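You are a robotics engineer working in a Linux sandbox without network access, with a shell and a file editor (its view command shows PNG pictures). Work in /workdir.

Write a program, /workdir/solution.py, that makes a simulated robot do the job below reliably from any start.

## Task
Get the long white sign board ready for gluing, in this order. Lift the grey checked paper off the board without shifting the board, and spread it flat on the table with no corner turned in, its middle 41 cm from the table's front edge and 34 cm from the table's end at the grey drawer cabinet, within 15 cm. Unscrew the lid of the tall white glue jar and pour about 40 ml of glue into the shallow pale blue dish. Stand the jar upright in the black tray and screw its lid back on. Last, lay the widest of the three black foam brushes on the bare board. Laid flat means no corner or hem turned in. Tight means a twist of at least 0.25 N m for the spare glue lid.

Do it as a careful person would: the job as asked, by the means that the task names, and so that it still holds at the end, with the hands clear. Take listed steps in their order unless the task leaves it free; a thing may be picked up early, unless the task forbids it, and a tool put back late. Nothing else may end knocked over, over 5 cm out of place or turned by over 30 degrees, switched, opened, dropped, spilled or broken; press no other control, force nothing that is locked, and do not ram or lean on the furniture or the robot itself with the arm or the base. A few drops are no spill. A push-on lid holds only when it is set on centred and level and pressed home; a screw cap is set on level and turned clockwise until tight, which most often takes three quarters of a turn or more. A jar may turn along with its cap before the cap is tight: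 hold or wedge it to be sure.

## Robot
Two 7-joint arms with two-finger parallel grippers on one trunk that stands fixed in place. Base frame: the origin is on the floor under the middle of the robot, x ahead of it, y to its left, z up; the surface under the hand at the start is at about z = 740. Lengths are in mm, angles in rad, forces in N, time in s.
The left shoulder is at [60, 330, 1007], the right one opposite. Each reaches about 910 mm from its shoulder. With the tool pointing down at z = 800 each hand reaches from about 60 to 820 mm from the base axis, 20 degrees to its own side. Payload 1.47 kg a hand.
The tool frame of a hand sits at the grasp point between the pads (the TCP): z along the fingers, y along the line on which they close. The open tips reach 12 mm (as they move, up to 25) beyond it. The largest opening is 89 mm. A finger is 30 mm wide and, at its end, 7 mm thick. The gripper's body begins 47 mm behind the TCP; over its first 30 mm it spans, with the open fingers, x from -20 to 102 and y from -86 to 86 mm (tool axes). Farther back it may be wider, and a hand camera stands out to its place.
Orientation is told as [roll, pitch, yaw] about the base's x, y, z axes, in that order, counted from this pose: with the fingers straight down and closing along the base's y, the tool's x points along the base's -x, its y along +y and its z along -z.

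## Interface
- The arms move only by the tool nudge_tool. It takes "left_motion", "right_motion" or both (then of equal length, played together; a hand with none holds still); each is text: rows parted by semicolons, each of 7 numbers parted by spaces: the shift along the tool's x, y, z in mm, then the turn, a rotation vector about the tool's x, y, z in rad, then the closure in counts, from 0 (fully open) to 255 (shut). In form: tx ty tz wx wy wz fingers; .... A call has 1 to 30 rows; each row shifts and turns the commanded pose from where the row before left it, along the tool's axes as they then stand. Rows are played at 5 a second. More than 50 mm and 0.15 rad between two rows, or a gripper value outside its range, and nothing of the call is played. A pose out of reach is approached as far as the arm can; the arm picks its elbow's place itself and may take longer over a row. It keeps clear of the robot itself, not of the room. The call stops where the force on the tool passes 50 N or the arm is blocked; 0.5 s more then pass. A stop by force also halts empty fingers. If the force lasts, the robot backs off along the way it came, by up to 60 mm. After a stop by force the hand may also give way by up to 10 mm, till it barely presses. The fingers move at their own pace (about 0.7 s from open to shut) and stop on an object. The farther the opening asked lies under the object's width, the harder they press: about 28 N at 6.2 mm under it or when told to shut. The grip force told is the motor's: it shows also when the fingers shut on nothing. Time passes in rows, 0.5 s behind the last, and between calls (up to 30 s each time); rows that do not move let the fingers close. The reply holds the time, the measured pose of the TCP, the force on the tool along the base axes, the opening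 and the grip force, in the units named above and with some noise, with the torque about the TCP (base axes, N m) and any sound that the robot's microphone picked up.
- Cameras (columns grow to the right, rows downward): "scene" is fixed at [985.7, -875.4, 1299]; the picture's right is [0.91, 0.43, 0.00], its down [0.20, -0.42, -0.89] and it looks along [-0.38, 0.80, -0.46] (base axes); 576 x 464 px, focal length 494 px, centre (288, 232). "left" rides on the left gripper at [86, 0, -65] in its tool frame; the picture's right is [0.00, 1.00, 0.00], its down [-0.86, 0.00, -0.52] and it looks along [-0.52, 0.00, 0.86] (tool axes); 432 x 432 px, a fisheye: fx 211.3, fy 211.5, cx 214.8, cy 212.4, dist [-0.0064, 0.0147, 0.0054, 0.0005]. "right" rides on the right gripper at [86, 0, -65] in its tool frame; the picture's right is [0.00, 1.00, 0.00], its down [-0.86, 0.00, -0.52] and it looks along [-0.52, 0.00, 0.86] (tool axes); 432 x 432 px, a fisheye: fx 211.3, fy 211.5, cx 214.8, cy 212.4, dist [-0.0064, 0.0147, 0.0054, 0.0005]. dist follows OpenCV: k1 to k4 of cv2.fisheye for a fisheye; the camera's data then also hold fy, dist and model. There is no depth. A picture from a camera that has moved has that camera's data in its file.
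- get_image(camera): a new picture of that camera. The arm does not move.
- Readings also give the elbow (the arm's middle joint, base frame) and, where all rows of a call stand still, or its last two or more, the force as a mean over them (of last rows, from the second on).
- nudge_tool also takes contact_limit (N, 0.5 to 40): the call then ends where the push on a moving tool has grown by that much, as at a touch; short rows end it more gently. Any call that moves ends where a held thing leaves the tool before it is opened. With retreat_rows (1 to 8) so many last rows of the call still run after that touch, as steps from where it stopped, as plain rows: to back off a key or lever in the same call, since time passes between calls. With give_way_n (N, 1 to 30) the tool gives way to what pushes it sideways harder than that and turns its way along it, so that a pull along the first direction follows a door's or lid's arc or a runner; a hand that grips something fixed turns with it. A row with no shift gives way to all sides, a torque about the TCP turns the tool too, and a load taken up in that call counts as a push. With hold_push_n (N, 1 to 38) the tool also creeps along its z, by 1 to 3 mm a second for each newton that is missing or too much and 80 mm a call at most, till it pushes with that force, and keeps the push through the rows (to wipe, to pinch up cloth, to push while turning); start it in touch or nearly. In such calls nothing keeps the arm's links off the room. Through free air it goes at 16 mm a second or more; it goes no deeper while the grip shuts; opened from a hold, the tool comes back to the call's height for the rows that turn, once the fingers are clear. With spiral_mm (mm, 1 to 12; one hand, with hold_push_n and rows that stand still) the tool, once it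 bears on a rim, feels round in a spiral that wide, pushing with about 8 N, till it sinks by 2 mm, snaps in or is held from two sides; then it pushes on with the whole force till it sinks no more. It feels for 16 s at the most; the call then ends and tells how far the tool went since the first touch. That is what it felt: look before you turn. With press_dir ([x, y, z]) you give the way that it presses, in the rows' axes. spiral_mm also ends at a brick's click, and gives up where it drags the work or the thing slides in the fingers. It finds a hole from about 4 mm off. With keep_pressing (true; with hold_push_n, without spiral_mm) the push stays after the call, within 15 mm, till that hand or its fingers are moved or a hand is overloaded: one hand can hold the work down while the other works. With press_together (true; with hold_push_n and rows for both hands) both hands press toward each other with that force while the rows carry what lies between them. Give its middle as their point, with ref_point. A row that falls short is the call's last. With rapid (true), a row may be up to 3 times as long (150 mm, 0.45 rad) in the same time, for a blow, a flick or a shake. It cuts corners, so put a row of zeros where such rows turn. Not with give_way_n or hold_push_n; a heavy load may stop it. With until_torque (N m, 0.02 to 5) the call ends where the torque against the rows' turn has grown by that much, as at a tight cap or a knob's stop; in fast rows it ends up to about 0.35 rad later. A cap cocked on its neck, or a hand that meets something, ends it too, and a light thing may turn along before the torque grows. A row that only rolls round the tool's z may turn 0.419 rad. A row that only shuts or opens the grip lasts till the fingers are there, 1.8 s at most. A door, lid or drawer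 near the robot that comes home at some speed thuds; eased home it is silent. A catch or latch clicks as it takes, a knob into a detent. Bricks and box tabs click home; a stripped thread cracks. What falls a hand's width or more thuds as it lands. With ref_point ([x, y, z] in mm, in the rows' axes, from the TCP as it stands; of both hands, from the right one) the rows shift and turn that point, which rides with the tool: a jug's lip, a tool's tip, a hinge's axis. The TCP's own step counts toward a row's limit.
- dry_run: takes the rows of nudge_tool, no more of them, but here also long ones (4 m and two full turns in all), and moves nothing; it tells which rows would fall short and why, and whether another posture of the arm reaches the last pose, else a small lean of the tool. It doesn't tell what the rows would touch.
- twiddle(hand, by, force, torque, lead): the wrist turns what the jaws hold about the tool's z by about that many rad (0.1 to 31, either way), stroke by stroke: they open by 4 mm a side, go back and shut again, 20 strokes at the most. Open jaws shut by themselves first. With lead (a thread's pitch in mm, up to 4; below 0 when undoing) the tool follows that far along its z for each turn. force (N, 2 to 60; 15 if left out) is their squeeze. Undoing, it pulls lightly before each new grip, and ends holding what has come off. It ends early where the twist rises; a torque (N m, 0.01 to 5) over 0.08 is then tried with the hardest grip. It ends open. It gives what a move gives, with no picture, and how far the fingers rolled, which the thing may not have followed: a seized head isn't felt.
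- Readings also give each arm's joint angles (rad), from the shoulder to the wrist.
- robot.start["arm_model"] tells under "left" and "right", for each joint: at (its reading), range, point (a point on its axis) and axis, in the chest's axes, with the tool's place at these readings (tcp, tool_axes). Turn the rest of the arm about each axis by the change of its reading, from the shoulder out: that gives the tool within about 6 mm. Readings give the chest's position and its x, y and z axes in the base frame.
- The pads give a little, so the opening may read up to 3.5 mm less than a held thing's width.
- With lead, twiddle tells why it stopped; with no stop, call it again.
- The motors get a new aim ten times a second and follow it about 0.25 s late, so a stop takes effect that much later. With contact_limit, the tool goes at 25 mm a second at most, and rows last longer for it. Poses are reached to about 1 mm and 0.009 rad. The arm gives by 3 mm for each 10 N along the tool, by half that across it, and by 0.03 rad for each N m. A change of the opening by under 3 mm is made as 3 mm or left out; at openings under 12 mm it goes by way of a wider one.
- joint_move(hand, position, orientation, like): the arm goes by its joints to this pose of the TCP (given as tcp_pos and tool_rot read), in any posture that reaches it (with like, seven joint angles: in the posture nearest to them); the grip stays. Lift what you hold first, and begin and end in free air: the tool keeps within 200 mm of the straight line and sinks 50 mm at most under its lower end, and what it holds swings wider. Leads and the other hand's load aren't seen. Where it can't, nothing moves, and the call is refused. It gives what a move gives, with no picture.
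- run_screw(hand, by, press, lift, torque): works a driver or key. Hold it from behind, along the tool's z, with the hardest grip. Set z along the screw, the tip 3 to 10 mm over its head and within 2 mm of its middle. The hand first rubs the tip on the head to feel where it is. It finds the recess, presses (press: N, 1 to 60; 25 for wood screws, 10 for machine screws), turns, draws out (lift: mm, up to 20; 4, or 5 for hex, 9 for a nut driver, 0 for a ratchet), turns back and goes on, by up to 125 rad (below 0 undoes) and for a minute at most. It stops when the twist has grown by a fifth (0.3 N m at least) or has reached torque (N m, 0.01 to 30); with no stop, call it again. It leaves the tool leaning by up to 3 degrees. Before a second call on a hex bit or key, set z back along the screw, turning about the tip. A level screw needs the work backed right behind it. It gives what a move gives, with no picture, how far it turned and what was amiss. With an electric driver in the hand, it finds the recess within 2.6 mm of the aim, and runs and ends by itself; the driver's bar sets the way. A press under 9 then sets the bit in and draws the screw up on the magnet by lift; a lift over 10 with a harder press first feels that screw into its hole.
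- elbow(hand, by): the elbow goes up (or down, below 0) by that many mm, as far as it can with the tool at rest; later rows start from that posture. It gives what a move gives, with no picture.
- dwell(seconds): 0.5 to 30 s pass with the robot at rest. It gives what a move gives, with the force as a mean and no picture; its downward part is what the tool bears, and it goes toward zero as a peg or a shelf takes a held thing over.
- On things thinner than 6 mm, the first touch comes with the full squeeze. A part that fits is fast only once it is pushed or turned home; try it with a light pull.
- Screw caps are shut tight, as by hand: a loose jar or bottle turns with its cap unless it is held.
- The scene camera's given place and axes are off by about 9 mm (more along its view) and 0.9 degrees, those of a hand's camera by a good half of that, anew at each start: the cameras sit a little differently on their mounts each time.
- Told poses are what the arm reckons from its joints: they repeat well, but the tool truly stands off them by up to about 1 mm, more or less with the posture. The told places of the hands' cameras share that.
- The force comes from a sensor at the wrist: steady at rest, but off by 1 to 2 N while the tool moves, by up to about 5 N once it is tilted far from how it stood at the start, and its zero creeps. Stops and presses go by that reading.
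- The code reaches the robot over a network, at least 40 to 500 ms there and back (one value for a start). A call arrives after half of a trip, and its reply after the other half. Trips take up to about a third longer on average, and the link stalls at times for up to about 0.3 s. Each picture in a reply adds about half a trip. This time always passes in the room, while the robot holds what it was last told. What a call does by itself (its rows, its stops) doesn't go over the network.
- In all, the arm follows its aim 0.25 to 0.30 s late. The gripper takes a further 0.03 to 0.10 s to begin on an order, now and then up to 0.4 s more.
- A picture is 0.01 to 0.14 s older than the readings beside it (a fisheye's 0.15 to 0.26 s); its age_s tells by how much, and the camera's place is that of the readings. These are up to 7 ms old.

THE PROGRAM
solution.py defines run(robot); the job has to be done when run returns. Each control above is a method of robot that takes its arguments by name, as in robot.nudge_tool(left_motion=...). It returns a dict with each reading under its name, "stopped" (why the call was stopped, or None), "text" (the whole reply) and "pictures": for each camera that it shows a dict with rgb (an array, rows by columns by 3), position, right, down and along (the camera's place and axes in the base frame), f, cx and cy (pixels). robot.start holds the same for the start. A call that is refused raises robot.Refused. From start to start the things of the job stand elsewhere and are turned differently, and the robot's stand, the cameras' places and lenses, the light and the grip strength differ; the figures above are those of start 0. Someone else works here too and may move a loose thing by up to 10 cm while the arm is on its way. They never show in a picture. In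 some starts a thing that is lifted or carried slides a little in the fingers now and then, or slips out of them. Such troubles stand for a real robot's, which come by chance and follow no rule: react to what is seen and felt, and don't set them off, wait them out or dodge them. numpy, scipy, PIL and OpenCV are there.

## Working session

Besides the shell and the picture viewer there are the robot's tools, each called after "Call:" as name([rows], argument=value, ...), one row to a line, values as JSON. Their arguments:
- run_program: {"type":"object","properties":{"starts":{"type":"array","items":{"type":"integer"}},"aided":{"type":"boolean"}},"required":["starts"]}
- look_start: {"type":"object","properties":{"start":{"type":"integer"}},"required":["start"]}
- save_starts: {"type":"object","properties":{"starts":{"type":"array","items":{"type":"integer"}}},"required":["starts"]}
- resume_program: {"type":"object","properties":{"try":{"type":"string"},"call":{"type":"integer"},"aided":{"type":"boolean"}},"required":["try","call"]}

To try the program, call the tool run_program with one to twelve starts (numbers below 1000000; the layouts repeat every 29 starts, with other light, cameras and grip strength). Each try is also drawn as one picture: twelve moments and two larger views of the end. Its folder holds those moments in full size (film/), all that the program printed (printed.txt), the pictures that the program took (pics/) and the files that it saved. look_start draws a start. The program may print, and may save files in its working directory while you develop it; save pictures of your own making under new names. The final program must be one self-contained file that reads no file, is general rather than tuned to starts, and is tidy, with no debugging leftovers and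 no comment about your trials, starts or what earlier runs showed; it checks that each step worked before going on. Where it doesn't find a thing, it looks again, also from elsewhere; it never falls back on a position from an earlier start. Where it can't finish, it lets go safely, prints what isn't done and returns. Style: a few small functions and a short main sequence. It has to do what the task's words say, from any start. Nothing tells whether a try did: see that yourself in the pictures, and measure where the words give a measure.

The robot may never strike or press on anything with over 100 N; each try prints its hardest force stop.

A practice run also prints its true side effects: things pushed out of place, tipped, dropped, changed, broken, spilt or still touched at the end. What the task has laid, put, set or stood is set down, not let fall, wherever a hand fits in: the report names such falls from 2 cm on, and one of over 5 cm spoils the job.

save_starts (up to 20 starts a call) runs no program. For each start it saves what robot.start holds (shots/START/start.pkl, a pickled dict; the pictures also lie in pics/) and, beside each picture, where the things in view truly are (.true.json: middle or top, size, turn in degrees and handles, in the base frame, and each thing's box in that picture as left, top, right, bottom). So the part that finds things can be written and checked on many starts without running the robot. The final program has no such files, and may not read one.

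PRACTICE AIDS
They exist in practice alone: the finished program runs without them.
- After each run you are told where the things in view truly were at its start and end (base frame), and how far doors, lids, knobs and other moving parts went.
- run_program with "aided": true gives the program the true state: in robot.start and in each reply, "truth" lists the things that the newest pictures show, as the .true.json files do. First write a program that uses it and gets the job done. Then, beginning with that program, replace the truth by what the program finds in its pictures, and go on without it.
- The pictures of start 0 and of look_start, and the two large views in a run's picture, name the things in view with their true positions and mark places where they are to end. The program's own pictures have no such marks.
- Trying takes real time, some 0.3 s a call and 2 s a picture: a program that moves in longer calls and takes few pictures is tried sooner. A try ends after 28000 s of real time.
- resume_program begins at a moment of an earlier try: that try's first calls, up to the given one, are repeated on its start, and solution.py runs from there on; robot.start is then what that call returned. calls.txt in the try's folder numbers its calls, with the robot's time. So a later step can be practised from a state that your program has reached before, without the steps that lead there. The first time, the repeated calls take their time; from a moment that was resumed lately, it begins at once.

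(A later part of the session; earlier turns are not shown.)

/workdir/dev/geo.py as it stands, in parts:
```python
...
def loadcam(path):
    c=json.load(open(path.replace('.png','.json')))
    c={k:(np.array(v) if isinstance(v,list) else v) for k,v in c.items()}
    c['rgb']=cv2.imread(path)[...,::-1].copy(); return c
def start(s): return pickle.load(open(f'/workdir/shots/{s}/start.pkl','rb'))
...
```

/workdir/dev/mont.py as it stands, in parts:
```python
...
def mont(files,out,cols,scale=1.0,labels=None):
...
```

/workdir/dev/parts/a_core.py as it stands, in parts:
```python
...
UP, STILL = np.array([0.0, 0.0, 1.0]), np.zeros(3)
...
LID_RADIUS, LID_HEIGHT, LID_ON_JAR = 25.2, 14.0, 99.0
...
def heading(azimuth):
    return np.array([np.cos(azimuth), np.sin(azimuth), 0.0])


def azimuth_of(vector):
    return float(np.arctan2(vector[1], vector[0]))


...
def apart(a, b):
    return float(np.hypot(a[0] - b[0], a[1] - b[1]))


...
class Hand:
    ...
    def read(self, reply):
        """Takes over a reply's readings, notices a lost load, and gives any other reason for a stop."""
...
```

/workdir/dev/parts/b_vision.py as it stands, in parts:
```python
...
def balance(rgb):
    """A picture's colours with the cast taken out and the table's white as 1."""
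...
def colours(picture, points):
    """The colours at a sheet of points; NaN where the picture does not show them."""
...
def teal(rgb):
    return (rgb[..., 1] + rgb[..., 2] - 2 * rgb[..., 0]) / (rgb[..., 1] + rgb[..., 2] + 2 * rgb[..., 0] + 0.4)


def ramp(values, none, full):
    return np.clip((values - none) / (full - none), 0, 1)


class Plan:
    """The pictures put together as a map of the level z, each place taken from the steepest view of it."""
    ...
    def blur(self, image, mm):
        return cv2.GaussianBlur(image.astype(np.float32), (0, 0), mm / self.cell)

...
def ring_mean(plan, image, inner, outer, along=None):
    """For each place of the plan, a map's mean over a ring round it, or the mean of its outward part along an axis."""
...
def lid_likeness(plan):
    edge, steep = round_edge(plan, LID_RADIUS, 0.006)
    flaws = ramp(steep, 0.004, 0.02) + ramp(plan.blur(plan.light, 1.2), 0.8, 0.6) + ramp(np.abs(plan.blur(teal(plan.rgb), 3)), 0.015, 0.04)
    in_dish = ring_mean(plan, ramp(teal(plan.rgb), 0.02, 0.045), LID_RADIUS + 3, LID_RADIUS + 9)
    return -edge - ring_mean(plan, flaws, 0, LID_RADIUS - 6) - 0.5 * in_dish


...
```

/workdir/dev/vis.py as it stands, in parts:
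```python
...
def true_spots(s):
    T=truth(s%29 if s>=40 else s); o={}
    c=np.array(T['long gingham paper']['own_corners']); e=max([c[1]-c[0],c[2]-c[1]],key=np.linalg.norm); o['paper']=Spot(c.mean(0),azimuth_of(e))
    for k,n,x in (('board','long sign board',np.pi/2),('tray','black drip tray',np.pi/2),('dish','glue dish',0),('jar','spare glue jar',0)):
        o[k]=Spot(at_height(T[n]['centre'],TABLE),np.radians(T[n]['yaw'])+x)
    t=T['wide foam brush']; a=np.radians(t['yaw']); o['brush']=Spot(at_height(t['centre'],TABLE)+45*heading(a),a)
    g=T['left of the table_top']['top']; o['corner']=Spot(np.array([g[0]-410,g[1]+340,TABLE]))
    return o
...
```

```bash
cd /workdir/dev; sed -n 361,700p parts/c_steps.py; cat parts/z_aid.py; cat parts/x_press.py; cat t9.py; cat vis.py
```

```text
    step_back(bench)
    bench.locate("lid")
    p = sight(bench, turner, "lid") + (LID_HEIGHT + LID_GRIP - LID_ON_JAR) * UP
    options = [(turner, 0, [(at_height(p, TRAVEL), pointing(azimuth)), (p, pointing(azimuth))]) for azimuth in np.arange(12) * np.pi / 6]
    grip_lid(turner, bench.go(options, bench.things(), LID_OPENING)[1][1])
    turner.carry("lid")
    turner.rise()


def seat_lid(bench):
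    """Sets the lid on the jar's neck, feeling round for it if it lands on the rim, and grips it anew."""
    turner, seat = bench.turner, above(over_jar(bench, 2), PITCH)
    turner.move(above(seat, 24), within=0.5)
    bench.look(bench.holder), bench.look(turner)  # AID
    turner.touch(above(seat, -4), 3)
    log(bench, "lid set", turner.p - seat[0], turner.width); bench.robot.tell("spare glue lid", "spare glue jar")  # AID
    if turner.p[2] > seat[0][2] + 2.5:
        turner.fingers(SHUT, SHUT, SHUT, hold_push_n=8, spiral_mm=6)
        log(bench, "spiral", turner.p - seat[0]); bench.robot.tell("spare glue lid")  # AID
    turner.release(56, LID_OPENING)
    bench.spots["lid"] = Spot(at_height(seat[0], TABLE))
    turner.move(seat, step=4, within=0.7)
    idle = turner.feel()
    turner.grip(2 * LID_RADIUS, "lid")
    bench.jar_open = False
    return idle


def lid_is_tight(turner, free_moment):
    """Turns on by very little at a time and reads the twist."""
    for _ in range(6):
        turner.play(roll_rows(0.03, SHUT) + [(STILL, STILL, SHUT)] * 2)
        print("      twist", turner.moment - free_moment)  # AID
        if (turner.moment - free_moment)[2] > 0.36:
            return True
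    return False


def tighten(bench):
    """Turns the gripped lid clockwise stroke by stroke. Gives the angle after which it was tight, or None."""
    turner, free_moment, turned = bench.turner, bench.turner.moment, 0.0
    while turned < 11:
        start = turner.rot
        sink = min(PITCH * STROKE / (2 * np.pi), turner.p[2] - TRAY_FLOOR - LID_GRIP)
        stopped = turner.play(roll_rows(STROKE, SHUT, sink, 0.1), until_torque=0.45)
        turner.expect(2 * LID_RADIUS, "lid")
        tight = stopped and lid_is_tight(turner, free_moment)
        stroke = Rotation.from_matrix(start.T @ turner.rot).as_rotvec()[2]
        turned += max(stroke, 0.2)
        log(bench, "screw", turned, turner.p[2], turner.width, stopped and stopped[:20])  # AID
        if tight:
            return turned
        turner.play(regrip_rows(-stroke))
    return None


def screw_on(bench):
    """Screws the lid on tight and takes both hands off the jar. A lid that sits askew is taken off again."""
    if bench.jar_open and not bench.turner.holds:
        fetch_lid(bench)
    hold_jar(bench)
    turner, fresh = bench.turner, bench.jar_open
    idle = seat_lid(bench) if fresh else grip_lid(turner, over_jar(bench, 2))
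    turned = tighten(bench)
    bench.look(bench.holder); bench.robot.tell("spare glue lid", "spare glue jar")  # AID
    sound = turned and turned > 2.5 * fresh and lid_resists(turner, idle)
    turner.release(56, LID_OPENING)
    if not sound:
        unscrew(bench)
        return False
    bench.park(turner)
    set_down(bench, bench.holder)
    return True


# ---------------------------------------------------------------- carrying the open jar

JAR_TILTS, JAR_KEEPS = (40, 50, 55, 60, 65, 70, 78, 84, 90, 96), (163, 150, 141, 130, 114, 94, 61, 38, 19, 5)


def pour_options(bench, dish):
    holder = bench.holder
    return [(holder, 0.1 * abs(azimuth - holder.azimuth),
             [raised(holder.pose, CARRY)] + [pour_pose(holder, dish, azimuth, tilt) for tilt in (0, 1.7)])
            for azimuth in hold_azimuths(holder)]


def stand_options(bench, tray):
    holder, foot, options = bench.holder, at_height(tray, TRAY_FLOOR), []
    for azimuth, room in zip(hold_azimuths(holder), lid_rooms(bench, holder, foot)):
        stand = hold_pose(foot, azimuth)
        if room > 0:
            options.append((holder, 0.05 * abs(azimuth - holder.azimuth) - 2 * room, [raised(holder.pose, CARRY), raised(stand, CARRY), stand]))
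    return options


def watch(bench, point, aside, height):
    """The turning hand's camera looks at point past the jar that hangs over it."""
    holder, along = bench.holder, heading(bench.holder.azimuth)
    in_the_way = [[*(holder.p - back * along)[:2], 70, CARRY + 130] for back in (90, 190)]
    in_the_way += [[*(point - holder.sign * side * np.cross(UP, along))[:2], 35, CARRY + 45] for side in (0, 50, 90)]
    options = []
    for offset, twist, up in itertools.product((0, -0.4, 0.4), (-1.8, -1.57, -1.2, 1.2, 1.57, 1.8), (height, height + 40)):
        azimuth = holder.azimuth + aside + offset
        rot = pointing(azimuth + twist)
        pose = at_height(point, TABLE + up) + 0.68 * up * heading(azimuth) - rot @ CAMERA_MOUNT, rot
        options.append((bench.turner, abs(offset) + up / 100 + 0.3 * abs(twist), [pose]))
    bench.go(options, bench.things(jar=False) + in_the_way, 2 * LID_RADIUS)


def bring_jar(bench, name, options):
    """Carries the jar over the dish or the tray and has the other hand see that this is still there."""
    hold_jar(bench)
    holder, point = bench.holder, bench.spots[name].point
    bench.park(bench.turner)
    path = rank(options(bench, point), bench.things(jar=False), 2 * JAR_RADIUS, from_here=True)[0][1]
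    holder.move(*path[:2], step=14, swing=0.07)
    for aside, height in ((0, 190), (0.9, 280), (-0.9, 280)):
        watch(bench, point, aside, height)
        seen = bench.glance(bench.turner, name)
        if seen and not aside and apart(seen.point, point) < 20:
            return seen.point
        if seen:
            raise Trouble("the %s has been moved" % name)
    bench.survey(name)
    raise Trouble("the %s has been moved" % name)


def pour(bench):
    """Tips the jar by small steps till the puddle shows how much has run, then by the angle that gives the rest."""
    holder, dish = bench.holder, bring_jar(bench, "dish", pour_options)
    azimuth = holder.azimuth

    def tip(degrees, seconds):
        holder.move(pour_pose(holder, dish, azimuth, np.radians(degrees)), swing=0.06)
        bench.robot.dwell(seconds=seconds)
        ml = glue_in_dish(bench.look(bench.turner), dish)
        log(bench, "puddle", degrees, ml, SCORES[-1] if ml else "")  # AID
        return ml

    try:
        for bench.tilted in np.arange(max(bench.tilted, 45), JAR_TILTS[-1], 3):
            poured = tip(bench.tilted, 0.8)
            if poured > 1 and (poured := tip(bench.tilted, 2.5)) > 7:
                break
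        else:
            raise Trouble("no glue shows in the dish")
        keep = np.interp(bench.tilted, JAR_TILTS, JAR_KEEPS) - max(GLUE_ML - poured, 0)
        bench.tilted = np.interp(keep, JAR_KEEPS[::-1], JAR_TILTS[::-1])
        tip(bench.tilted, 5)
        if tip(45, 2) < 22:
            raise Trouble("there is too little glue in the dish")
    finally:
        holder.move(pour_pose(holder, dish, azimuth, 0), swing=0.1)
    return True


def stand_jar(bench):
    """Sets the jar down in the tray, lets it find its feet and grips it anew."""
    holder, foot = bench.holder, at_height(bring_jar(bench, "tray", stand_options), TRAY_FLOOR)
    stand = hold_pose(foot, holder.azimuth)
    bench.turner.rise()
    holder.move(raised(stand, CARRY), above(stand, 25), step=8)
    if not holder.touch(above(stand, -8), 2):
        raise Trouble("the jar does not come to stand")
    log(bench, "stood", holder.p - stand[0], holder.joints)  # AID
    bench.spots["jar"] = Spot(foot)
    holder.release(58, 62, 66)
    holder.move(stand, within=0.7)
    holder.grip(2 * JAR_RADIUS - 1, "jar")
    holder.carry("jar")
    return True


# ---------------------------------------------------------------- brush

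BRUSH_OPENING, HANDLE, BRUSH_ENDS = 36.0, 10.0, (-100.0, 65.0)


def brush_pose(brush, flip, lean):
    """The fingers round a lying brush's handle, a little behind its neck."""
    rot = pointing(brush.azimuth + flip, lean)
    return brush.point + 2 * UP - 25 * heading(brush.azimuth) - rot @ [-15 * np.sign(lean), 0, 25], rot


def on_board(point, board):
    return np.all(np.abs(turn(-board.azimuth * UP) @ (point - board.point))[:2] < np.array(BOARD_SIZE) / 2)


def lay_options(hand, take, brush, board):
    """The ways within reach to lay a brush on the board, once it is gripped in the pose take."""
    options = []
    for way, skew, along, sway in itertools.product((0, np.pi), (0, -0.4, 0.4, -0.75, 0.75), (-130, -65, 0, 65, 130), (0, -0.3, 0.3)):
        azimuth = board.azimuth + way + skew
        neck = at_height(board.point, BOARD_TOP) + along * heading(board.azimuth) + 12 * heading(azimuth)
        swing = turn(sway * heading(azimuth)) @ turn((azimuth - brush.azimuth) * UP)
        lay = neck + swing @ (take[0] - brush.point), swing @ take[1]
        if hand.arm.excess(above(lay, 60)) < -10:
            options.append((hand, abs(skew) + 2 * abs(sway) + abs(along) / 500, [above(lay, 60), lay]))
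    return options


def move_brush(bench):
    """Takes the brush by its handle and lays it on the board, unless it has been laid there."""
    board, brush = bench.locate("board", 400), bench.locate("brush")
    if bench.brush_laid and all(on_board(brush.point + end * heading(brush.azimuth), board) for end in BRUSH_ENDS):
        return True
    brush.point[2], options = BOARD_TOP if on_board(brush.point, board) else TABLE, []
    for hand, flip, lean in itertools.product(bench.hands, (0, np.pi), (0, 0.3, 0.5)):
        take = brush_pose(brush, flip, lean)
        costs = [option[1] for option in lay_options(hand, take, brush, board)]
        if len(costs) > 3:
            options.append((hand, lean + min(costs), [above(take, 130), take]))
    hand, (lift, take) = bench.go(options, bench.things(), BRUSH_OPENING)
    lays = lay_options(hand, take, brush, board)
    take = take[0] + at_height(bench.confirm(hand, "brush").point - brush.point, 0), take[1]
    hand.opening = BRUSH_OPENING
    hand.move(above(take, 20))
    hand.touch(take)
    hand.grip(HANDLE, "brush")
    hand.carry("brush")
    bench.brush_laid = False
    hand.move(lift, step=12)
    lay = bench.go(lays, bench.things(), HANDLE)[1][1]
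    log(bench, "brush plan", hand.side, take[0], take[1][:, 2], lay[0], lay[1][:, 2])  # AID
    bench.spots["brush"] = Spot(at_height(lay[0], TABLE))
    hand.move(above(lay, 20))
    hand.touch(above(lay, -8), 2)
    log(bench, "brush down", hand.width, hand.p - lay[0])  # AID
    hand.release(14, 18, 22, 22)
    bench.brush_laid = True
    hand.move(above(lay, 40), step=10)


# ---------------------------------------------------------------- the job

def look_round(bench):
    bench.survey("corner", "paper", "tray", "dish", "jar", "brush")
    bench.spots["board"] = bench.spots["paper"]
    return True


def in_the_air(bench, hand):
    """Whether the hand bears a load that does not stand on anything."""
    standing = hand is bench.holder and hand.holds == "jar" and hand.p[2] < TRAY_FLOOR + HOLD_HEIGHT + 3
    return hand.holds and not standing


def set_down(bench, hand):
    """Lowers any load onto the bare table, lets go and takes the hand up."""
    if in_the_air(bench, hand):
        place = next(bench.free_places(hand.p, 40), hand.p)
        hand.move((at_height(place, hand.p[2]), hand.rot), step=14)
        hand.touch(raised(hand.pose, TABLE + 15), 2)
        bench.spots[hand.holds] = Spot(at_height(place, TABLE))
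    if hand.width > 0.7 and hand.p[2] < TRAVEL - 25:
        hand.release(*np.linspace(hand.width + 4, min(hand.width + 34, OPEN), 4))
    hand.rise()


def step_back(bench):
    """Frees the hands for a new attempt; only the loose lid and the lifted open jar stay in them."""
    for hand in sorted(bench.hands, key=lambda hand: hand is bench.holder):
        if not (bench.jar_open and in_the_air(bench, hand)):
            set_down(bench, hand)
        if hand in bench.free_hands():
            bench.park(hand)


def insist(bench, step, tries=7):
    """Repeats a step till it reports that its work is done."""
    bench.setbacks, reason, failed = 0, "it does not stay as it should", False
    for _ in range(tries):
        try:
            if failed:
                step_back(bench)
            failed = False
            if step(bench):
                return
        except (Trouble, bench.robot.Refused) as trouble:
            log(bench, "TROUBLE " + step.__name__, str(trouble)[:200])  # AID
            bench.setbacks, reason, failed = bench.setbacks + 1, str(trouble), True
            if isinstance(trouble, Dropped):
                bench.spots[trouble.name] = Spot(at_height(trouble.point, TABLE))
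    raise Trouble(reason)


def let_go(bench):
    """Leaves both hands empty and clear of the table."""
    for hand in sorted(bench.hands, key=lambda hand: hand is bench.holder):
        try:
            set_down(bench, hand)
            bench.park(hand)
        except (Trouble, bench.robot.Refused) as trouble:
            print("The %s hand is not clear: %s" % (hand.side, trouble))


STEPS = ((look_round, "find the things"), (move_paper, "spread the paper on the table"), (unscrew, "unscrew the lid"),
         (pour, "pour the glue"), (stand_jar, "stand the jar in the tray"), (screw_on, "screw the lid on"),
         (move_brush, "lay the brush on the board"))


def run(robot):
    robot = Logged(robot)  # AID
    bench = Bench(robot)
    for index, (step, _) in enumerate(STEPS):
        if step.__name__ in SKIP: continue  # AID
        try:
            insist(bench, step)
        except Trouble as trouble:
            print("Not done (%s): %s." % (trouble, ", ".join(words for _, words in STEPS[index:])))
            break
    let_go(bench)


WATCHED = ("long gingham paper", "long sign board", "spare glue jar", "spare glue lid", "glue dish", "black drip tray", "wide foam brush")


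class Logged:
    def __init__(s, robot):
        s.r = robot; s.start = robot.start; s.Refused = robot.Refused; s.now = 0.0; s.n = 0; s.last = {}; s.truth = {}
    def tell(s, *names):
        for n in names:
            t = s.truth.get(n, {}); print('      true', n, t.get('centre'), t.get('yaw'), t.get('tilt'), t.get('foot_top_z'))
    def miss(s, name, spot):
        if spot is None: return name + ':NONE'
        t = s.truth.get(dict(paper=WATCHED[0], board=WATCHED[1], jar=WATCHED[2], lid=WATCHED[3], dish=WATCHED[4], tray=WATCHED[5], brush=WATCHED[6]).get(name))
        if t is None: return '%s@(%.0f %.0f)' % (name, *spot.point[:2])
        c = np.array(t['centre']) + (45 * heading(np.radians(t['yaw'])) if name == 'brush' else 0)
        return '%s(%+.1f %+.1f)' % (name, *(spot.point - c)[:2])
    def __getattr__(s, name):
        f = getattr(s.r, name)
        def call(**kw):
            reply = f(**kw); s.n += 1; s.now = reply.get('time_s', s.now)
            st = reply.get('stopped')
            if st and 'changed by as much' not in st: print('   call', s.n, name, 'STOP', st[:200])
            for k, v in reply.items():
                if 'sound' in k or 'hear' in k or 'micro' in k: print('   call', s.n, k, v)
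            for t in (reply.get('truth') or []) if 'left_tcp_pos' in reply else []:
                if t['name'] in WATCHED and 'centre' in t:
                    s.truth[t['name']] = t
                    c = np.array(t['centre']); now = [c]
                    for side in ('left', 'right'):
                        rot = Rotation.from_euler("xyz", reply[side + "_tool_rot"]).as_matrix() @ STRAIGHT_DOWN
                        now.append((c - reply[side + '_tcp_pos']) @ rot)
                    old = s.last.get(t['name']); s.last[t['name']] = now
                    if old is not None and min(np.linalg.norm(a - b) for a, b in zip(old, now)) > (25 if 'paper' in t['name'] else 2.5):
                        k = 1 + (np.linalg.norm(now[2]) < np.linalg.norm(now[1]))
                        print('   call %d %s MOVED %s' % (s.n, name, t['name']), old[0], '->', c, 'tilt', t.get('tilt'), 'in hand', np.round(old[k], 0), '->', np.round(now[k], 0))
            return reply
        return call
SKIP=()

def show(robot, tag):
    for t in robot.get_image(camera="scene")["truth"]:
        if "paper" in t["name"]:
            c = np.array(t["own_corners"]); print(tag, t["lies_open"], "top", t["top_z"], np.linalg.norm((c - np.roll(c, 1, 0))[:, :2], axis=1).round().astype(int))

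def spread(hand, lay):
    hand.touch(above(lay, -12), 2)
    hand.release(14, 22, 30, 30)
    hand.move(above(lay, 45), step=10); show(hand.robot, "let go")
    hand.opening = SHUT
    presses = [(hand, 0, [(lay[0] + 45 * UP, lay[1] @ turn(way * np.pi / 2 * UP))]) for way in (-1, 1)]
    pose = rank(presses, [], SHUT, from_here=True)[0][1][0]
    hand.move(pose)
    hand.touch(above(pose, -60), 6); print(hand.p - lay[0])
    hand.move(above(pose, 15), step=12); show(hand.robot, "pressed")

SKIP = ("unscrew", "pour", "stand_jar", "screw_on", "move_brush")
_log = log
def log(bench, tag, *v):
    if tag != "glance": _log(bench, tag, *v)
from vis import *
def survey(d):
    ps=[loadcam(f) for f in sorted(glob.glob(d+'/pics/*.png')) if '000_' not in f][:6]
    for p in ps: p['rgb']=balance(p['rgb']); p['in_front']=[]
    return ps
def show(plan): return np.ascontiguousarray(((plan.rgb*plan.known[...,None]).clip(0,1.2)*200).astype(np.uint8)[::-1,::-1,::-1])
if __name__=='__main__':
  ims=[];lab=[]
  for d,jar in (('043_start42',(336,-31)),('043_start43',(374,28)),('043_start44',(289,-228))):
    ps=survey('runs/'+d); f=find_shut_jar(ps); print(d,f.point,SCORES[-1])
    for c in ([np.array([*jar,0.])]+[f.point]*(d!='043_start44')):
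      for i,p in enumerate(ps):
        plan=Plan([p],(c,70),839,2.2); sc=lid_likeness(plan); sh=ring_mean(plan,plan.known,0,29)>0.97
        near=np.hypot(plan.x-c[0],plan.y-c[1])<18; k=np.unravel_index(np.where(near,sc,-9).argmax(),sc.shape)
        ims.append(show(Plan([p],(c,70),839,0.7))); lab.append('%.2f %.0f %.0f'%(sc[k],plan.x[k]-c[0],plan.y[k]-c[1]) if sh[k] else '-')
  mont(ims,'v/a.png',6,1.0,lab)
import sys,time,glob; sys.path.insert(0,'/workdir/dev')
from geo import start,truth,loadcam; from mont import mont
exec(open('/workdir/dev/parts/a_core.py').read()+open('/workdir/dev/parts/b_vision.py').read())
np.set_printoptions(linewidth=200,suppress=True,precision=2)
def true_spots(s):
    T=truth(s%29 if s>=40 else s); o={}
    c=np.array(T['long gingham paper']['own_corners']); e=max([c[1]-c[0],c[2]-c[1]],key=np.linalg.norm); o['paper']=Spot(c.mean(0),azimuth_of(e))
    for k,n,x in (('board','long sign board',np.pi/2),('tray','black drip tray',np.pi/2),('dish','glue dish',0),('jar','spare glue jar',0)):
        o[k]=Spot(at_height(T[n]['centre'],TABLE),np.radians(T[n]['yaw'])+x)
    t=T['wide foam brush']; a=np.radians(t['yaw']); o['brush']=Spot(at_height(t['centre'],TABLE)+45*heading(a),a)
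    g=T['left of the table_top']['top']; o['corner']=Spot(np.array([g[0]-410,g[1]+340,TABLE]))
    return o
def pic(p):
    p=dict(p); p['position']=np.array(p['position'],float); return p
def err(name,f,t):
    if f is None: return 999,9
    per={'brush':2*np.pi,'dish':1e-9,'jar':1e-9}.get(name,np.pi)
    return apart(f.point,t.point),abs((f.azimuth-t.azimuth+per/2)%per-per/2)
```

View /workdir/v/a.png

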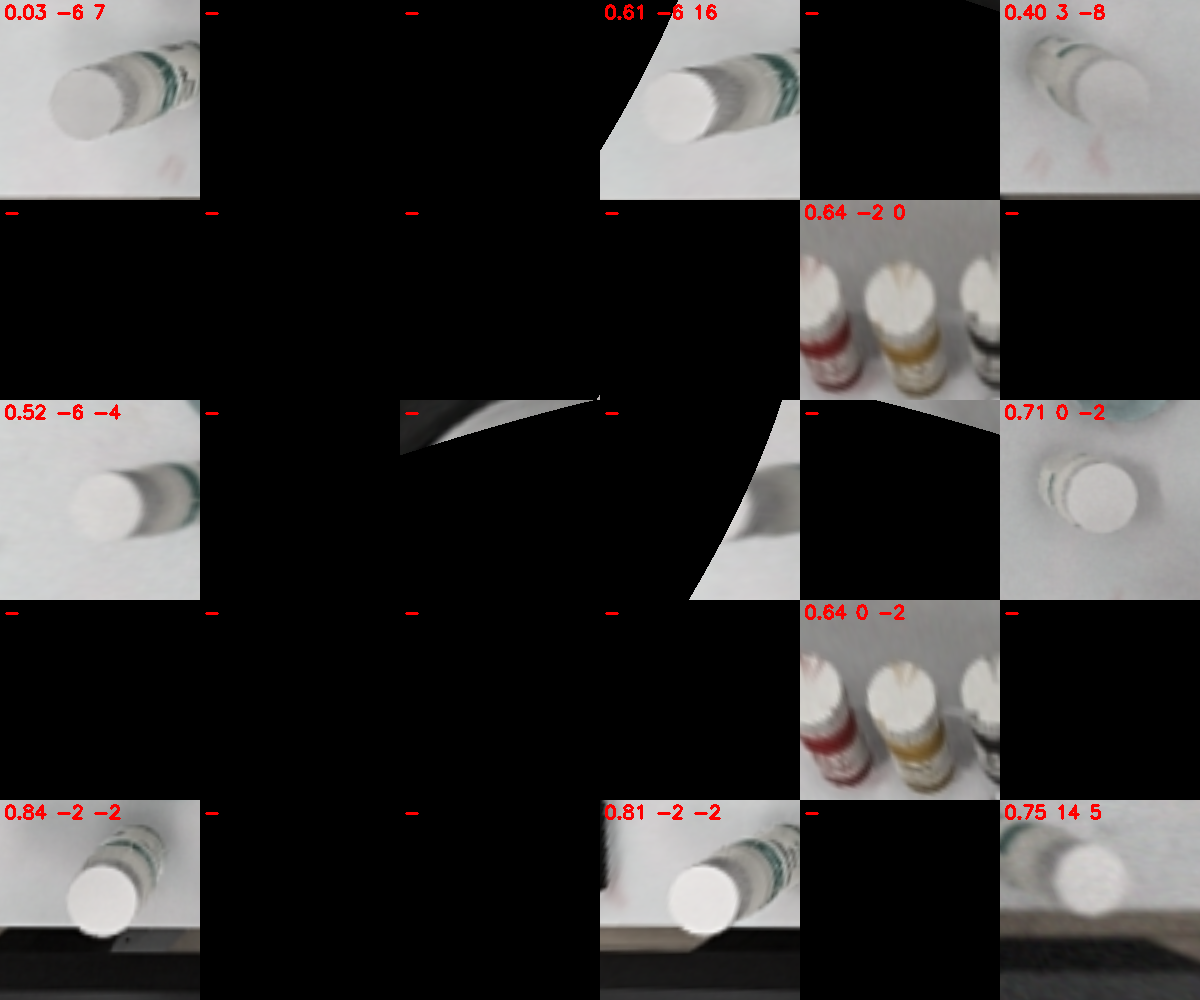

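```bash
cd /workdir/dev; python3 - <<'E'
from vis import *
for s in range(29):
    t=true_spots(s); print(s,*['%s(%4.0f %4.0f)'%(k[:3],*t[k].point[:2]) for k in ('jar','dish','tray','brush','paper','corner')], 'az %.2f'%(t['paper'].azimuth%np.pi))
E
ls runs | awk -F_ '{print $1}' | uniq -c | tail -30; ls /workdir/runs 2>/dev/null | head -3; ls -la /workdir | head -30
```

```text
0 jar( 439 -299) dis( 480  -60) tra( 342  -48) bru( 465 -467) pap( 736 -118) cor( 225  510) az 0.11
1 jar( 379 -195) dis( 480 -110) tra( 262 -322) bru( 276 -532) pap(1006 -165) cor( 225  460) az 3.11
2 jar( 410 -292) dis( 480   40) tra( 286   18) bru( 438 -401) pap( 761  -10) cor( 225  610) az 2.68
3 jar( 309 -142) dis( 480 -160) tra( 310 -272) bru( 410 -428) pap(1016 -272) cor( 225  410) az 0.09
4 jar( 464 -221) dis( 480  -60) tra( 314 -246) bru( 421 -413) pap( 760  -92) cor( 225  510) az 2.59
5 jar( 455 -218) dis( 530 -110) tra( 357 -175) bru( 438 -439) pap( 960 -230) cor( 275  460) az 3.12
6 jar( 425  -94) dis( 480  240) tra( 336  237) bru( 320  -21) pap( 830  182) cor( 225  810) az 0.02
7 jar( 431  123) dis( 480  340) tra( 310  205) bru( 317  -22) pap( 850  338) cor( 225  910) az 3.01
8 jar( 286 -401) dis( 480 -110) tra( 368 -260) bru( 360 -468) pap( 790 -242) cor( 225  460) az 0.22
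9 jar( 504 -180) dis( 530  -60) tra( 342  -62) bru( 399 -191) pap( 943 -106) cor( 275  510) az 0.04
10 jar( 447 -239) dis( 480  -60) tra( 307  -19) bru( 327 -485) pap( 761 -142) cor( 225  510) az 3.01
11 jar( 440 -385) dis( 480  -60) tra( 288   -5) bru( 425 -292) pap( 779 -177) cor( 225  510) az 2.92
12 jar( 248 -442) dis( 480 -160) tra( 305 -187) bru( 307 -289) pap( 816 -235) cor( 225  410) az 3.10
13 jar( 336  -31) dis( 480  -60) tra( 409 -330) bru( 341 -515) pap( 995 -139) cor( 225  510) az 0.25
14 jar( 374   28) dis( 480  -10) tra( 270 -203) bru( 291 -523) pap( 790  -66) cor( 225  560) az 0.29
15 jar( 289 -228) dis( 480  -60) tra( 328  -12) bru( 407 -304) pap( 767 -139) cor( 225  510) az 2.99
16 jar( 289 -322) dis( 480  -60) tra( 287 -149) bru( 422 -303) pap( 853   40) cor( 225  510) az 1.51
17 jar( 433 -377) dis( 480  -60) tra( 289 -150) bru( 444 -218) pap( 833 -188) cor( 225  510) az 3.04
18 jar( 385 -457) dis( 480 -110) tra( 317 -193) bru( 350 -340) pap( 792 -175) cor( 225  460) az 2.83
19 jar( 357 -319) dis( 530  -60) tra( 346  -30) bru( 431 -407) pap( 988 -175) cor( 275  510) az 3.13
20 jar( 276  -87) dis( 480 -110) tra( 443 -379) bru( 225 -404) pap( 822 -191) cor( 225  460) az 1.28
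21 jar( 474 -197) dis( 480  -60) tra( 286 -116) bru( 361 -309) pap( 772  -70) cor( 225  510) az 2.99
22 jar( 471 -339) dis( 480  -60) tra( 277 -247) bru( 470 -427) pap( 746 -179) cor( 225  510) az 2.98
23 jar( 456 -172) dis( 480  -60) tra( 324  -31) bru( 343 -404) pap( 705 -236) cor( 225  510) az 3.12
24 jar( 459 -258) dis( 480  -60) tra( 304  -93) bru( 422 -408) pap( 870 -154) cor( 225  510) az 0.29
25 jar( 355  -71) dis( 480 -110) tra( 272 -265) bru( 426 -568) pap( 956 -121) cor( 225  460) az 0.35
26 jar( 255 -200) dis( 480  -60) tra( 336   42) bru( 409 -339) pap( 968  -78) cor( 225  510) az 3.10
27 jar( 339   34) dis( 480  -10) tra( 448 -266) bru( 342 -390) pap( 801 -137) cor( 225  560) az 3.01
28 jar( 455 -228) dis( 480  -10) tra( 312  -36) bru( 249 -450) pap( 794  -31) cor( 225  560) az 0.00
003_start3
004_start0
005_start20
total 100
drwxr-xr-x  9 agent agent  4096 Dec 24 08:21 .
drwxr-xr-x 22 root  root   4096 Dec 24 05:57 ..
drwxr-xr-x  2 agent agent  4096 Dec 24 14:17 __pycache__
drwxr-xr-x  6 agent agent  4096 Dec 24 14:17 dev
drwxr-xr-x  2 agent agent  4096 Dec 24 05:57 pics
drwxr-xr-x 78 agent agent  4096 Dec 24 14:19 runs
drwxr-xr-x 42 agent agent  4096 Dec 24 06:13 shots
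-rw-r--r--  1 agent agent 64331 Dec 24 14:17 solution.py
drwxr-xr-x  3 agent agent  4096 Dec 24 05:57 start0
drwxr-xr-x  2 agent agent  4096 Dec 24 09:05 vls: cannot access 'runs': No such file or directory
```

```bash
cd /workdir; for d in runs/*; do n=$(ls $d/pics 2>/dev/null | grep -c png); s=$(grep -c survey $d/printed.txt 2>/dev/null); [ "$s" != "0" ] && echo -n "$(basename $d):$n  "; done; echo; cat dev/ed.py; cat dev/fake.py | head -150
```

```text
003_start3:3  017_start0:20  018_start0:38  018_start21:40  022_start101:29  022_start102:61  022_start103:19  023_start40:32  023_start45:16  023_start49:21  023_start60:31  029_start40:37  029_start45:46  043_start41:16  043_start42:16  043_start43:15  043_start44:15  043_start46:15  047_start40:14  047_start41:14  047_start42:14  047_start43:14  047_start44:14  047_start46:14  
class Ed:
    def __init__(e,name): e.p='/workdir/dev/'+name; e.s=open(e.p).read()
    def __enter__(e): return e
    def __exit__(e,t,*a):
        if t is None: open(e.p,'w').write(e.s)
    def rep(e,a,b,n=1):
        assert e.s.count(a)==n,(a,e.s.count(a)); e.s=e.s.replace(a,b)
    def between(e,a,b,new):
        i=e.s.index(a); j=e.s.index(b,i) if b else len(e.s); e.s=e.s[:i]+new+e.s[j:]
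import sys,time,io,contextlib; sys.path.insert(0,'/workdir/dev')
from geo import start,truth
import vis
exec(open('/workdir/solution.py').read())
np.set_printoptions(linewidth=200,suppress=True,precision=2)
class Refused(Exception): pass
import os; KEYS=os.environ.get('KEYS','TROUBLE,hold plan').split(',')
CLUT=[(643,-439,75,36),(737,-430,40,119),(818,-412,55,115),(1025,155,42,92),(910,-440,48,45)]
class Fake:
    Refused=Refused
    def __init__(s,n,rng=None):
        s.start=start(n); s.W={k:Spot(v.point.copy(),v.azimuth) for k,v in vis.true_spots(n).items()}
        off=s.W['corner'].point-[225,510,740]; s.clut=np.array([[x+off[0],y+off[1],r,740+h] for x,y,r,h in CLUT])
        s.A={k:Kinematics(s.start,k) for k in('left','right')}; s.q={k:np.array(s.start[k+'_joint angles']) for k in s.A}
        s.w={k:89. for k in s.A}; s.held={k:None for k in s.A}; s.t=0; s.lid=6.2; s.lidoff=False; s.tilt=0; s.mz=0; s.gap=99; s.fz=0; s.rng=rng; s.moved=set(); s.calls=0
    def fk(s,k):
        p,r,j,_=s.A[k].forward(s.q[k][None]); return p[0],r[0],j
    def reply(s,stopped=None):
        o={'stopped':stopped,'time_s':s.t}; s.calls+=1
        for k in s.A:
            p,r,_=s.fk(k); o.update({k+'_tcp_pos':p,k+'_tool_rot':Rotation.from_matrix(r@STRAIGHT_DOWN).as_euler('xyz'),k+'_joint angles':s.q[k],k+'_width':s.w[k],
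                k+'_ft_force':[0,0,-4. if s.held[k]=='lid' and s.lid>0 else 0],k+'_moment':[0,0,0.5 if s.held[k]=='lid' and s.lid>=6.2 else 0]})
        return o
    def mover(s,k,p):
        if s.rng is None: return
        for name in ('jar','brush','dish','tray'):
            need={'dish':s.held[k]=='jar' and s.lidoff and s.tilt<0.5,'tray':s.held[k]=='jar' and s.tilt>1}.get(name,not any(s.held.values()) and s.tilt==0 if name=='jar' else s.tilt>1 and not any(s.held.values()))
            if name not in s.moved and need and apart(p,s.W[name].point)<200 and p[2]<1000:
                s.moved.add(name)
                if s.rng.random()<0.5:
                    for _ in range(30):
                        c=s.W[name].point+s.rng.uniform(40,100)*heading(s.rng.uniform(0,6.3)); R=dict(jar=30,brush=70,dish=53,tray=80)
                        if c[0]>s.W['corner'].point[0]+R[name]*.7 and all(apart(c,s.W[o].point)>R[name]+R[o] for o in R if o!=name) and all(apart(c,t)>t[2]+R[name] for t in s.clut) and not np.all(np.abs(turn(-s.W['board'].azimuth*UP)@(c-s.W['board'].point))[:2]<np.array(BOARD_SIZE)/2+R[name]):
                            print('   ** moved',name,s.W[name].point,c); s.W[name].point=c; break
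    def nudge_tool(s,left_motion=None,right_motion=None,**o):
        k='left' if left_motion else 'right'; p,r,_=s.fk(k); s.t+=0.8
        for row in (left_motion or right_motion).split(';'):
            v=np.array(row.split(),float); assert np.linalg.norm(v[:3])<=50 and np.linalg.norm(v[3:6])<=(0.419 if abs(v[3])+abs(v[4])<1e-6 else 0.15),v
            s.t+=0.2; p2,r2=p+r@v[:3],r@turn(v[3:6]); h=s.held[k]; stop=None
            floor={'jar':(744 if apart(p2,s.W['tray'].point)<60 else 740)+59,'shut':740+LID_GRIP,'lid':744+LID_GRIP+3 if s.lidoff and apart(p2,s.W['jar'].point)<9 else 0}.get(h,740+24*-r2[2,2])
            if 'contact_limit' in o and p2[2]<floor and v[:3]@r.T@UP<0: p2[2]=floor; stop='changed by as much'
            p,r=p2,r2; q,j,ok=s.A[k].solve(s.q[k][None],p[None],r[None],12); s.q[k]=q[0]
            s.gap=min(s.gap,clearance(p[None],r[None],j,s.w[k],s.clut)[0]); s.mover(k,p)
            w=np.interp(v[6],[0,50,100,150,200,230,255],[88.8,72,54.1,36.8,18.9,9.9,0])
            if h=='lid' and not s.lidoff:
                s.lid+=v[5]
                if s.lid>=6.2: s.lid=6.2; stop='torque' if 'until_torque' in o else None
                if s.lid<=0 and p[2]>740+LID_GRIP+15: s.lidoff=True; s.lid=0
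            if h=='lid' and not s.lidoff and apart(p,s.W['jar'].point)>12 or h=='lid' and s.lid>5 and p[2]>744+LID_GRIP+12: s.held[k]=h='shut'
            if h=='jar': s.tilt=max(s.tilt,np.arccos(np.clip(r[2,0]/.985,-1,1))); s.W['jar'].point=at_height(p+10*heading(azimuth_of(r[:,2])),740)
            if h=='shut': s.W['jar'].point=at_height(p,740)
            if h in('paper','brush'): s.W[h].point=at_height(p+r@s.rel[0],740); s.W[h].azimuth=azimuth_of(r@s.rel[1])
            size={'jar':55,'lid':50,'shut':50,'paper':1.6,'brush':10}
            if h and w>size[h]:
                if h=='lid' and s.lidoff and apart(p,s.W['jar'].point)<9: s.lidoff=False
                s.held[k]=h=None
            if not h:
                c='jar' if apart(p,s.W['jar'].point)<20 and r[2,2]>-.3 and p[2]<820 else 'lid' if apart(p,s.W['jar'].point)<8 and p[2]<865 else 'brush' if apart(p,s.W['brush'].point)<50 and p[2]<790 else 'paper' if apart(p,s.W['paper'].point)<160 and p[2]<790 else None
                if c and w<size[c]:
                    s.held[k]=h=c
                    if c in s.W: s.rel=((s.W[c].point-p)@r,heading(s.W[c].azimuth)@r)
            s.w[k]=size[h] if h else w
            if stop: return s.reply(stop)
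        return s.reply()
    def joint_move(s,hand,position,orientation,like):
        r=Rotation.from_euler('xyz',orientation).as_matrix()@STRAIGHT_DOWN; q,j,ok=s.A[hand].solve(np.array([like]),np.array([position]),r[None],40)
        if not ok[0]: raise Refused('no way')
        s.q[hand]=q[0]; s.t+=3; s.mover(hand,np.array(position)); return s.reply()
    def dwell(s,seconds): s.t+=seconds; return s.reply()
def setup(F):
    for name in FINDERS: FINDERS[name]=(lambda name:lambda pics,near=None:(SCORES.append(1),Spot(F.W[name].point.copy(),F.W[name].azimuth))[1])(name)
    Bench.look=lambda b,h:None
    Bench.find=lambda b,name,pics,near=None:(SCORES.append(1),Spot(at_height(F.W[name].point,near.point[2] if near else 740),F.W[name].azimuth))[1]
    globals()['glue_in_dish']=lambda p,d:max(0,100-np.interp(np.degrees(F.tilt),JAR_TILTS,JAR_KEEPS))
    def free(b,near,gap):
        def box(p,sp,size): return np.linalg.norm((np.abs((turn(-sp.azimuth*UP)@(p-sp.point))[:2])-np.array(size)/2).clip(0))
        for radius,az in itertools.product((50,90,130,180),np.arange(12)*np.pi/6):
            p=at_height(near,TABLE)+radius*heading(az); W=F.W
            if min(box(p,W['tray'],TRAY_SIZE),box(p,W['paper'],PAPER_SIZE),box(p,W['board'],BOARD_SIZE),box(p,W['brush'],(200,50)),apart(p,W['dish'].point)-53,p[0]-W['corner'].point[0],*[apart(p,c)-c[2] for c in F.clut])>gap: yield p
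    Bench.free_places=free
if __name__=='__main__':
    seed=int(sys.argv[1]); ns=[int(a) for a in sys.argv[2:]] or range(29)
    for n in ns:
        F=Fake(n,np.random.default_rng(seed*100+n) if seed else None); setup(F); t0=time.time(); buf=io.StringIO()
        with contextlib.redirect_stdout(buf): run(F)
        L=buf.getvalue().splitlines()
        if len(ns)==1: print('\n'.join(L))
        print(n,'t%.0f calls %d cpu%.0f gap%.0f'%(F.t,F.calls,time.time()-t0,F.gap),*[l.split(None,2)[2][:60] for l in L if any(w in l for w in KEYS)],*[l for l in L if 'Not done' in l or 'not clear' in l],sep=' | ',flush=True)
```

```bash
cd /workdir/dev; cat > t10.py <<'E'
from vis import *
import os,re
def survey(d):
    ps=[loadcam(f) for f in sorted(glob.glob('/workdir/'+d+'/pics/*.png')) if '000_' not in f][:6]
    for p in ps: p['rgb']=balance(p['rgb']); p['in_front']=[]
    return ps
def alls():
    seen=set()
    for d in sorted(glob.glob('/workdir/runs/*'),reverse=True):
        s=int(d.split('start')[1]); t=open(d+'/printed.txt').read() if os.path.exists(d+'/printed.txt') else ''
        if 'survey' in t and int(os.path.basename(d)[:3])>=17 and s not in seen and len(glob.glob(d+'/pics/*.png'))>=9 and re.search(r'#1[2-9] survey',t):
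            seen.add(s); yield s,survey('runs/'+os.path.basename(d))
if __name__=='__main__':
  for s,ps in alls():
    t=true_spots(s%29)['jar'].point
    plans=[Plan([p],None,839,2.2) for p in ps]
    shown=np.array([ring_mean(pl,pl.known,0,29)>0.97 for pl in plans]); L=np.array([lid_likeness(pl) for pl in plans])
    x,y=plans[0].x,plans[0].y; near=np.hypot(x-t[0],y-t[1])<30; reach=np.hypot(x-60,np.abs(y)-330)<750
    out=[]
    for k in (1,5,7,9):
        ker=cv2.getStructuringElement(cv2.MORPH_ELLIPSE,(k,k))
        D=np.array([cv2.dilate(np.float32(np.where(sh,l,-9)),ker) for l,sh in zip(L,shown)]); ok=D>-8
        sc=(D*ok).sum(0)/np.sqrt(ok.sum(0).clip(1)); sc=cv2.GaussianBlur(np.float32(sc),(0,0),1.0) if k>1 else sc
        c=np.unravel_index(np.where(near,sc,-9).argmax(),sc.shape); f=np.unravel_index(np.where(~near&reach,sc,-9).argmax(),sc.shape)
        out.append('%.2f e%2.0f /%.2f(%4.0f %4.0f)'%(sc[c],np.hypot(x[c]-t[0],y[c]-t[1]),sc[f],x[f],y[f]))
    print('%3d'%s,*out,sep=' | ',flush=True)
E
python3 t10.py
```

```text
 46 | 1.04 e 2 /0.45( 405 -138) | 1.07 e 2 /0.50( 401 -151) | 1.09 e 2 /0.53( 398 -151) | 1.09 e 2 /0.55( 398 -149)
 44 | 0.62 e 2 /0.42( 722  428) | 0.89 e 2 /0.43( 544 -184) | 1.14 e 4 /0.45( 544 -184) | 1.30 e 4 /0.46( 546 -182)
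 43 | 0.46 e 5 /0.48( 288 -468) | 0.69 e 3 /0.52( 286 -474) | 0.80 e 4 /0.55( 286 -474) | 0.84 e 4 /0.56( 288 -474)
 42 | 0.02 e13 /0.46( 291  -54) | 0.12 e14 /0.58( 291  -54) | 0.18 e10 /0.60( 291  -56) | 0.27 e 6 /0.61( 291  -56)
 41 | 1.21 e 6 /0.44( 297  318) | 1.26 e 6 /0.49( 297  318) | 1.28 e 6 /0.50( 297  318) | 1.28 e 6 /0.50( 297  318)
 40 | 1.07 e 7 /0.44( 295 -241) | 1.14 e 7 /0.49( 409 -158) | 1.16 e 7 /0.55( 409 -155) | 1.16 e 7 /0.61( 407 -155)
 45 | 1.02 e 4 /0.44( 405 -158) | 1.36 e 4 /0.45( 398 -155) | 1.44 e 6 /0.47( 398 -151) | 1.46 e 6 /0.50( 396 -151)
 60 | 1.22 e 4 /0.47( 482 -382) | 1.32 e 4 /0.54( 484 -380) | 1.34 e 4 /0.57( 484 -380) | 1.35 e 4 /0.59( 486 -382)
 49 | 1.21 e 8 /0.43( 291  355) | 1.39 e 8 /0.48( 293 -259) | 1.43 e 8 /0.53( 293 -259) | 1.43 e 8 /0.56( 293 -259)
```

```bash
cd /workdir/dev; cat > t11.py <<'E'
from t10 import *
ims=[];lab=[]
for s,ps in alls():
    t=true_spots(s%29)['jar'].point
    ps=sorted(ps,key=lambda p:abs(apart(p['position'],t)-250))[:3]
    for p in ps:
        a0=azimuth_of(p['position']-t); az=a0+np.linspace(-1.5,1.5,130); z=np.linspace(105,-5,166)
        P=np.array([[t+28*heading(a)+h*UP for a in az] for h in z])
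        c=np.nan_to_num(colours(p,P)); ims.append(np.ascontiguousarray((c.clip(0,1.2)*200).astype(np.uint8)[...,::-1])); lab.append('%d d%.0f'%(s,apart(p['position'],t)))
mont(ims,'/workdir/v/a.png',9,1.0,lab)
E
python3 t11.py
```

```text
(no output)
```

View /workdir/v/a.png

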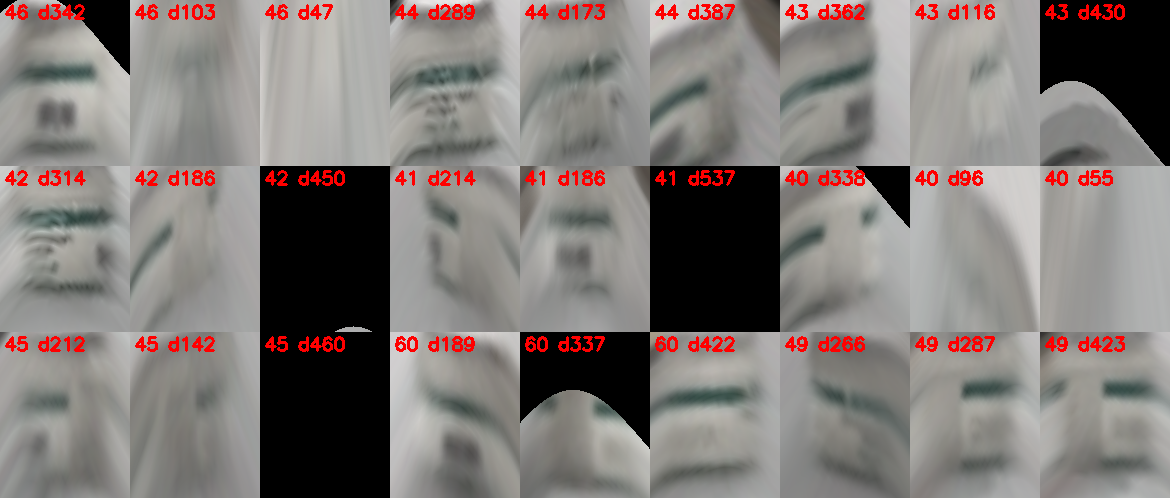

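```bash
cd /workdir/dev; cat > t12.py <<'E'
from t10 import *
import pickle
def cases():
    if os.path.exists('/tmp/jarcases.pkl'): return pickle.load(open('/tmp/jarcases.pkl','rb'))
    C=[]
    for s in range(40):
        t=true_spots(s)['jar'].point
        for k in ('left','right'):
            p=pic(start(s)['pictures'][k]); p['rgb']=balance(p['rgb']); p['in_front']=[]; C.append(('s%d%s'%(s,k[0]),p,t))
    for s,ps in alls():
        for i,p in enumerate(ps): C.append(('r%d.%d'%(s,i),p,true_spots(s%29)['jar'].point))
    C=[c for c in C if Plan([c[1]],(c[2],40),839,4).known.all()]
    pickle.dump(C,open('/tmp/jarcases.pkl','wb')); return C
def rk(plan,inner,outer):
    axis=np.arange(-16,17)*plan.cell; o=np.stack(np.meshgrid(axis,axis,indexing='ij'),-1); r=np.linalg.norm(o,axis=-1); w=(r>=inner)&(r<outer)
    return w/w.sum(),np.arctan2(o[...,1],o[...,0])
def feats(p,t):
    plan=Plan([p],(t,170),839,2.2); F={}
    slope=np.stack(np.gradient(plan.blur(plan.light,1.2),plan.cell),-1)*ndimage.binary_erosion(plan.known,iterations=3)[...,None]
    g=slope[...,0]+1j*slope[...,1]; steep=np.abs(g); w,a=rk(plan,LID_RADIUS-1.8,LID_RADIUS+1.8)
    f=lambda im,k:cv2.filter2D(np.float32(im),-1,np.float32(k))
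    for faint in (0.006,0.003):
        u=g/(steep+faint); F['pol%g'%faint]=-(f(u.real,w*np.cos(a))+f(u.imag,w*np.sin(a)))
        v=g*g/(steep**2+faint**2); F['agn%g'%faint]=f(v.real,w*np.cos(2*a))+f(v.imag,w*np.sin(2*a))
    F['rough']=ring_mean(plan,ramp(steep,0.004,0.02),0,LID_RADIUS-6)
    F['dark']=ring_mean(plan,ramp(plan.blur(plan.light,1.2),0.8,0.6),0,LID_RADIUS-6)
    F['tint']=ring_mean(plan,ramp(np.abs(plan.blur(teal(plan.rgb),3)),0.015,0.04),0,LID_RADIUS-6)
    F['dish']=ring_mean(plan,ramp(teal(plan.rgb),0.02,0.045),LID_RADIUS+3,LID_RADIUS+9)
    lp=Plan([p],(t,170),800,2.2); rgb=lp.blur(lp.rgb,1.0); band=ramp(teal(rgb),0.04,0.08)*ramp(lp.light,0.7,0.5)*ramp(np.abs(rgb[...,2]-rgb[...,1])/(lp.light+0.1),0.16,0.1)
    F['band']=ramp(ring_mean(lp,band,24,32),0,0.12)
    sh=ring_mean(plan,plan.known,0,29)>0.97
    return F,sh,np.hypot(plan.x-t[0],plan.y-t[1]),plan
if __name__=='__main__':
    C=cases(); print(len(C)); D=[feats(p,t) for _,p,t in C]
    base=lambda F:-F['rough']-F['dark']-F['tint']-0.5*F['dish']
    for name,fn in dict(old=lambda F:F['pol0.006']+base(F),agn=lambda F:F['agn0.006']+base(F),agn3=lambda F:F['agn0.003']+base(F),mix=lambda F:.5*F['pol0.006']+.5*F['agn0.003']+base(F),
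        mix3=lambda F:.3*F['pol0.003']+.7*F['agn0.003']+base(F),mixb=lambda F:.3*F['pol0.003']+.7*F['agn0.003']+base(F)+.3*F['band'],oldb=lambda F:F['pol0.006']+base(F)+.3*F['band']).items():
        R=[]
        for (n,p,t),(F,sh,d,plan) in zip(C,D):
            sc=np.where(sh,fn(F),-9); R.append((sc[d<20].max(),sc[d>=20].max(),n))
        R.sort(key=lambda r:r[0]-r[1]); T=np.array([r[:2] for r in R])
        print(name,'true p5 %.2f med %.2f false med %.2f max %.2f'%(np.percentile(T[:,0],5),np.median(T[:,0]),np.median(T[:,1]),T[:,1].max()),'bad',(T[:,0]<T[:,1]).sum(),' '.join('%s:%.2f/%.2f'%(r[2],r[0],r[1]) for r in R[:7]))
E
python3 t12.py
```

```text
81
old true p5 0.30 med 0.72 false med 0.35 max 0.49 bad 4 r42.0:0.03/0.40 s25r:0.03/0.37 s32r:0.13/0.33 s30r:0.30/0.36 s13r:0.42/0.42 s10l:0.29/0.29 r42.5:0.38/0.36
agn true p5 0.46 med 0.74 false med 0.25 max 0.52 bad 0 s31l:0.51/0.45 s25l:0.48/0.36 s10l:0.34/0.20 s34r:0.43/0.27 s23l:0.39/0.22 s13r:0.48/0.27 s24l:0.67/0.45
agn3 true p5 0.56 med 0.79 false med 0.32 max 0.59 bad 0 s31l:0.57/0.53 s10l:0.37/0.29 s34r:0.45/0.28 s25l:0.60/0.43 s23l:0.48/0.29 r42.5:0.56/0.37 s30l:0.41/0.22
mix true p5 0.41 med 0.75 false med 0.31 max 0.49 bad 0 r42.0:0.37/0.35 s10l:0.31/0.29 s25r:0.34/0.31 s32r:0.35/0.30 s13r:0.45/0.38 s31l:0.55/0.46 s23l:0.42/0.30
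mix3 true p5 0.45 med 0.79 false med 0.33 max 0.55 bad 0 s10l:0.33/0.32 s31l:0.58/0.51 s13r:0.50/0.40 s23l:0.45/0.32 r42.5:0.52/0.39 s32r:0.43/0.30 s34r:0.45/0.30
mixb true p5 0.56 med 0.84 false med 0.34 max 0.66 bad 0 r42.5:0.52/0.39 s32r:0.43/0.30 s31l:0.80/0.66 s34r:0.45/0.30 s25r:0.48/0.33 s23r:0.64/0.46 s25l:0.56/0.36
oldb true p5 0.38 med 0.76 false med 0.36 max 0.54 bad 4 s25r:0.03/0.37 s32r:0.13/0.33 r42.0:0.29/0.40 s30r:0.30/0.36 r42.5:0.38/0.36 s26r:0.47/0.34 s25l:0.49/0.35
```

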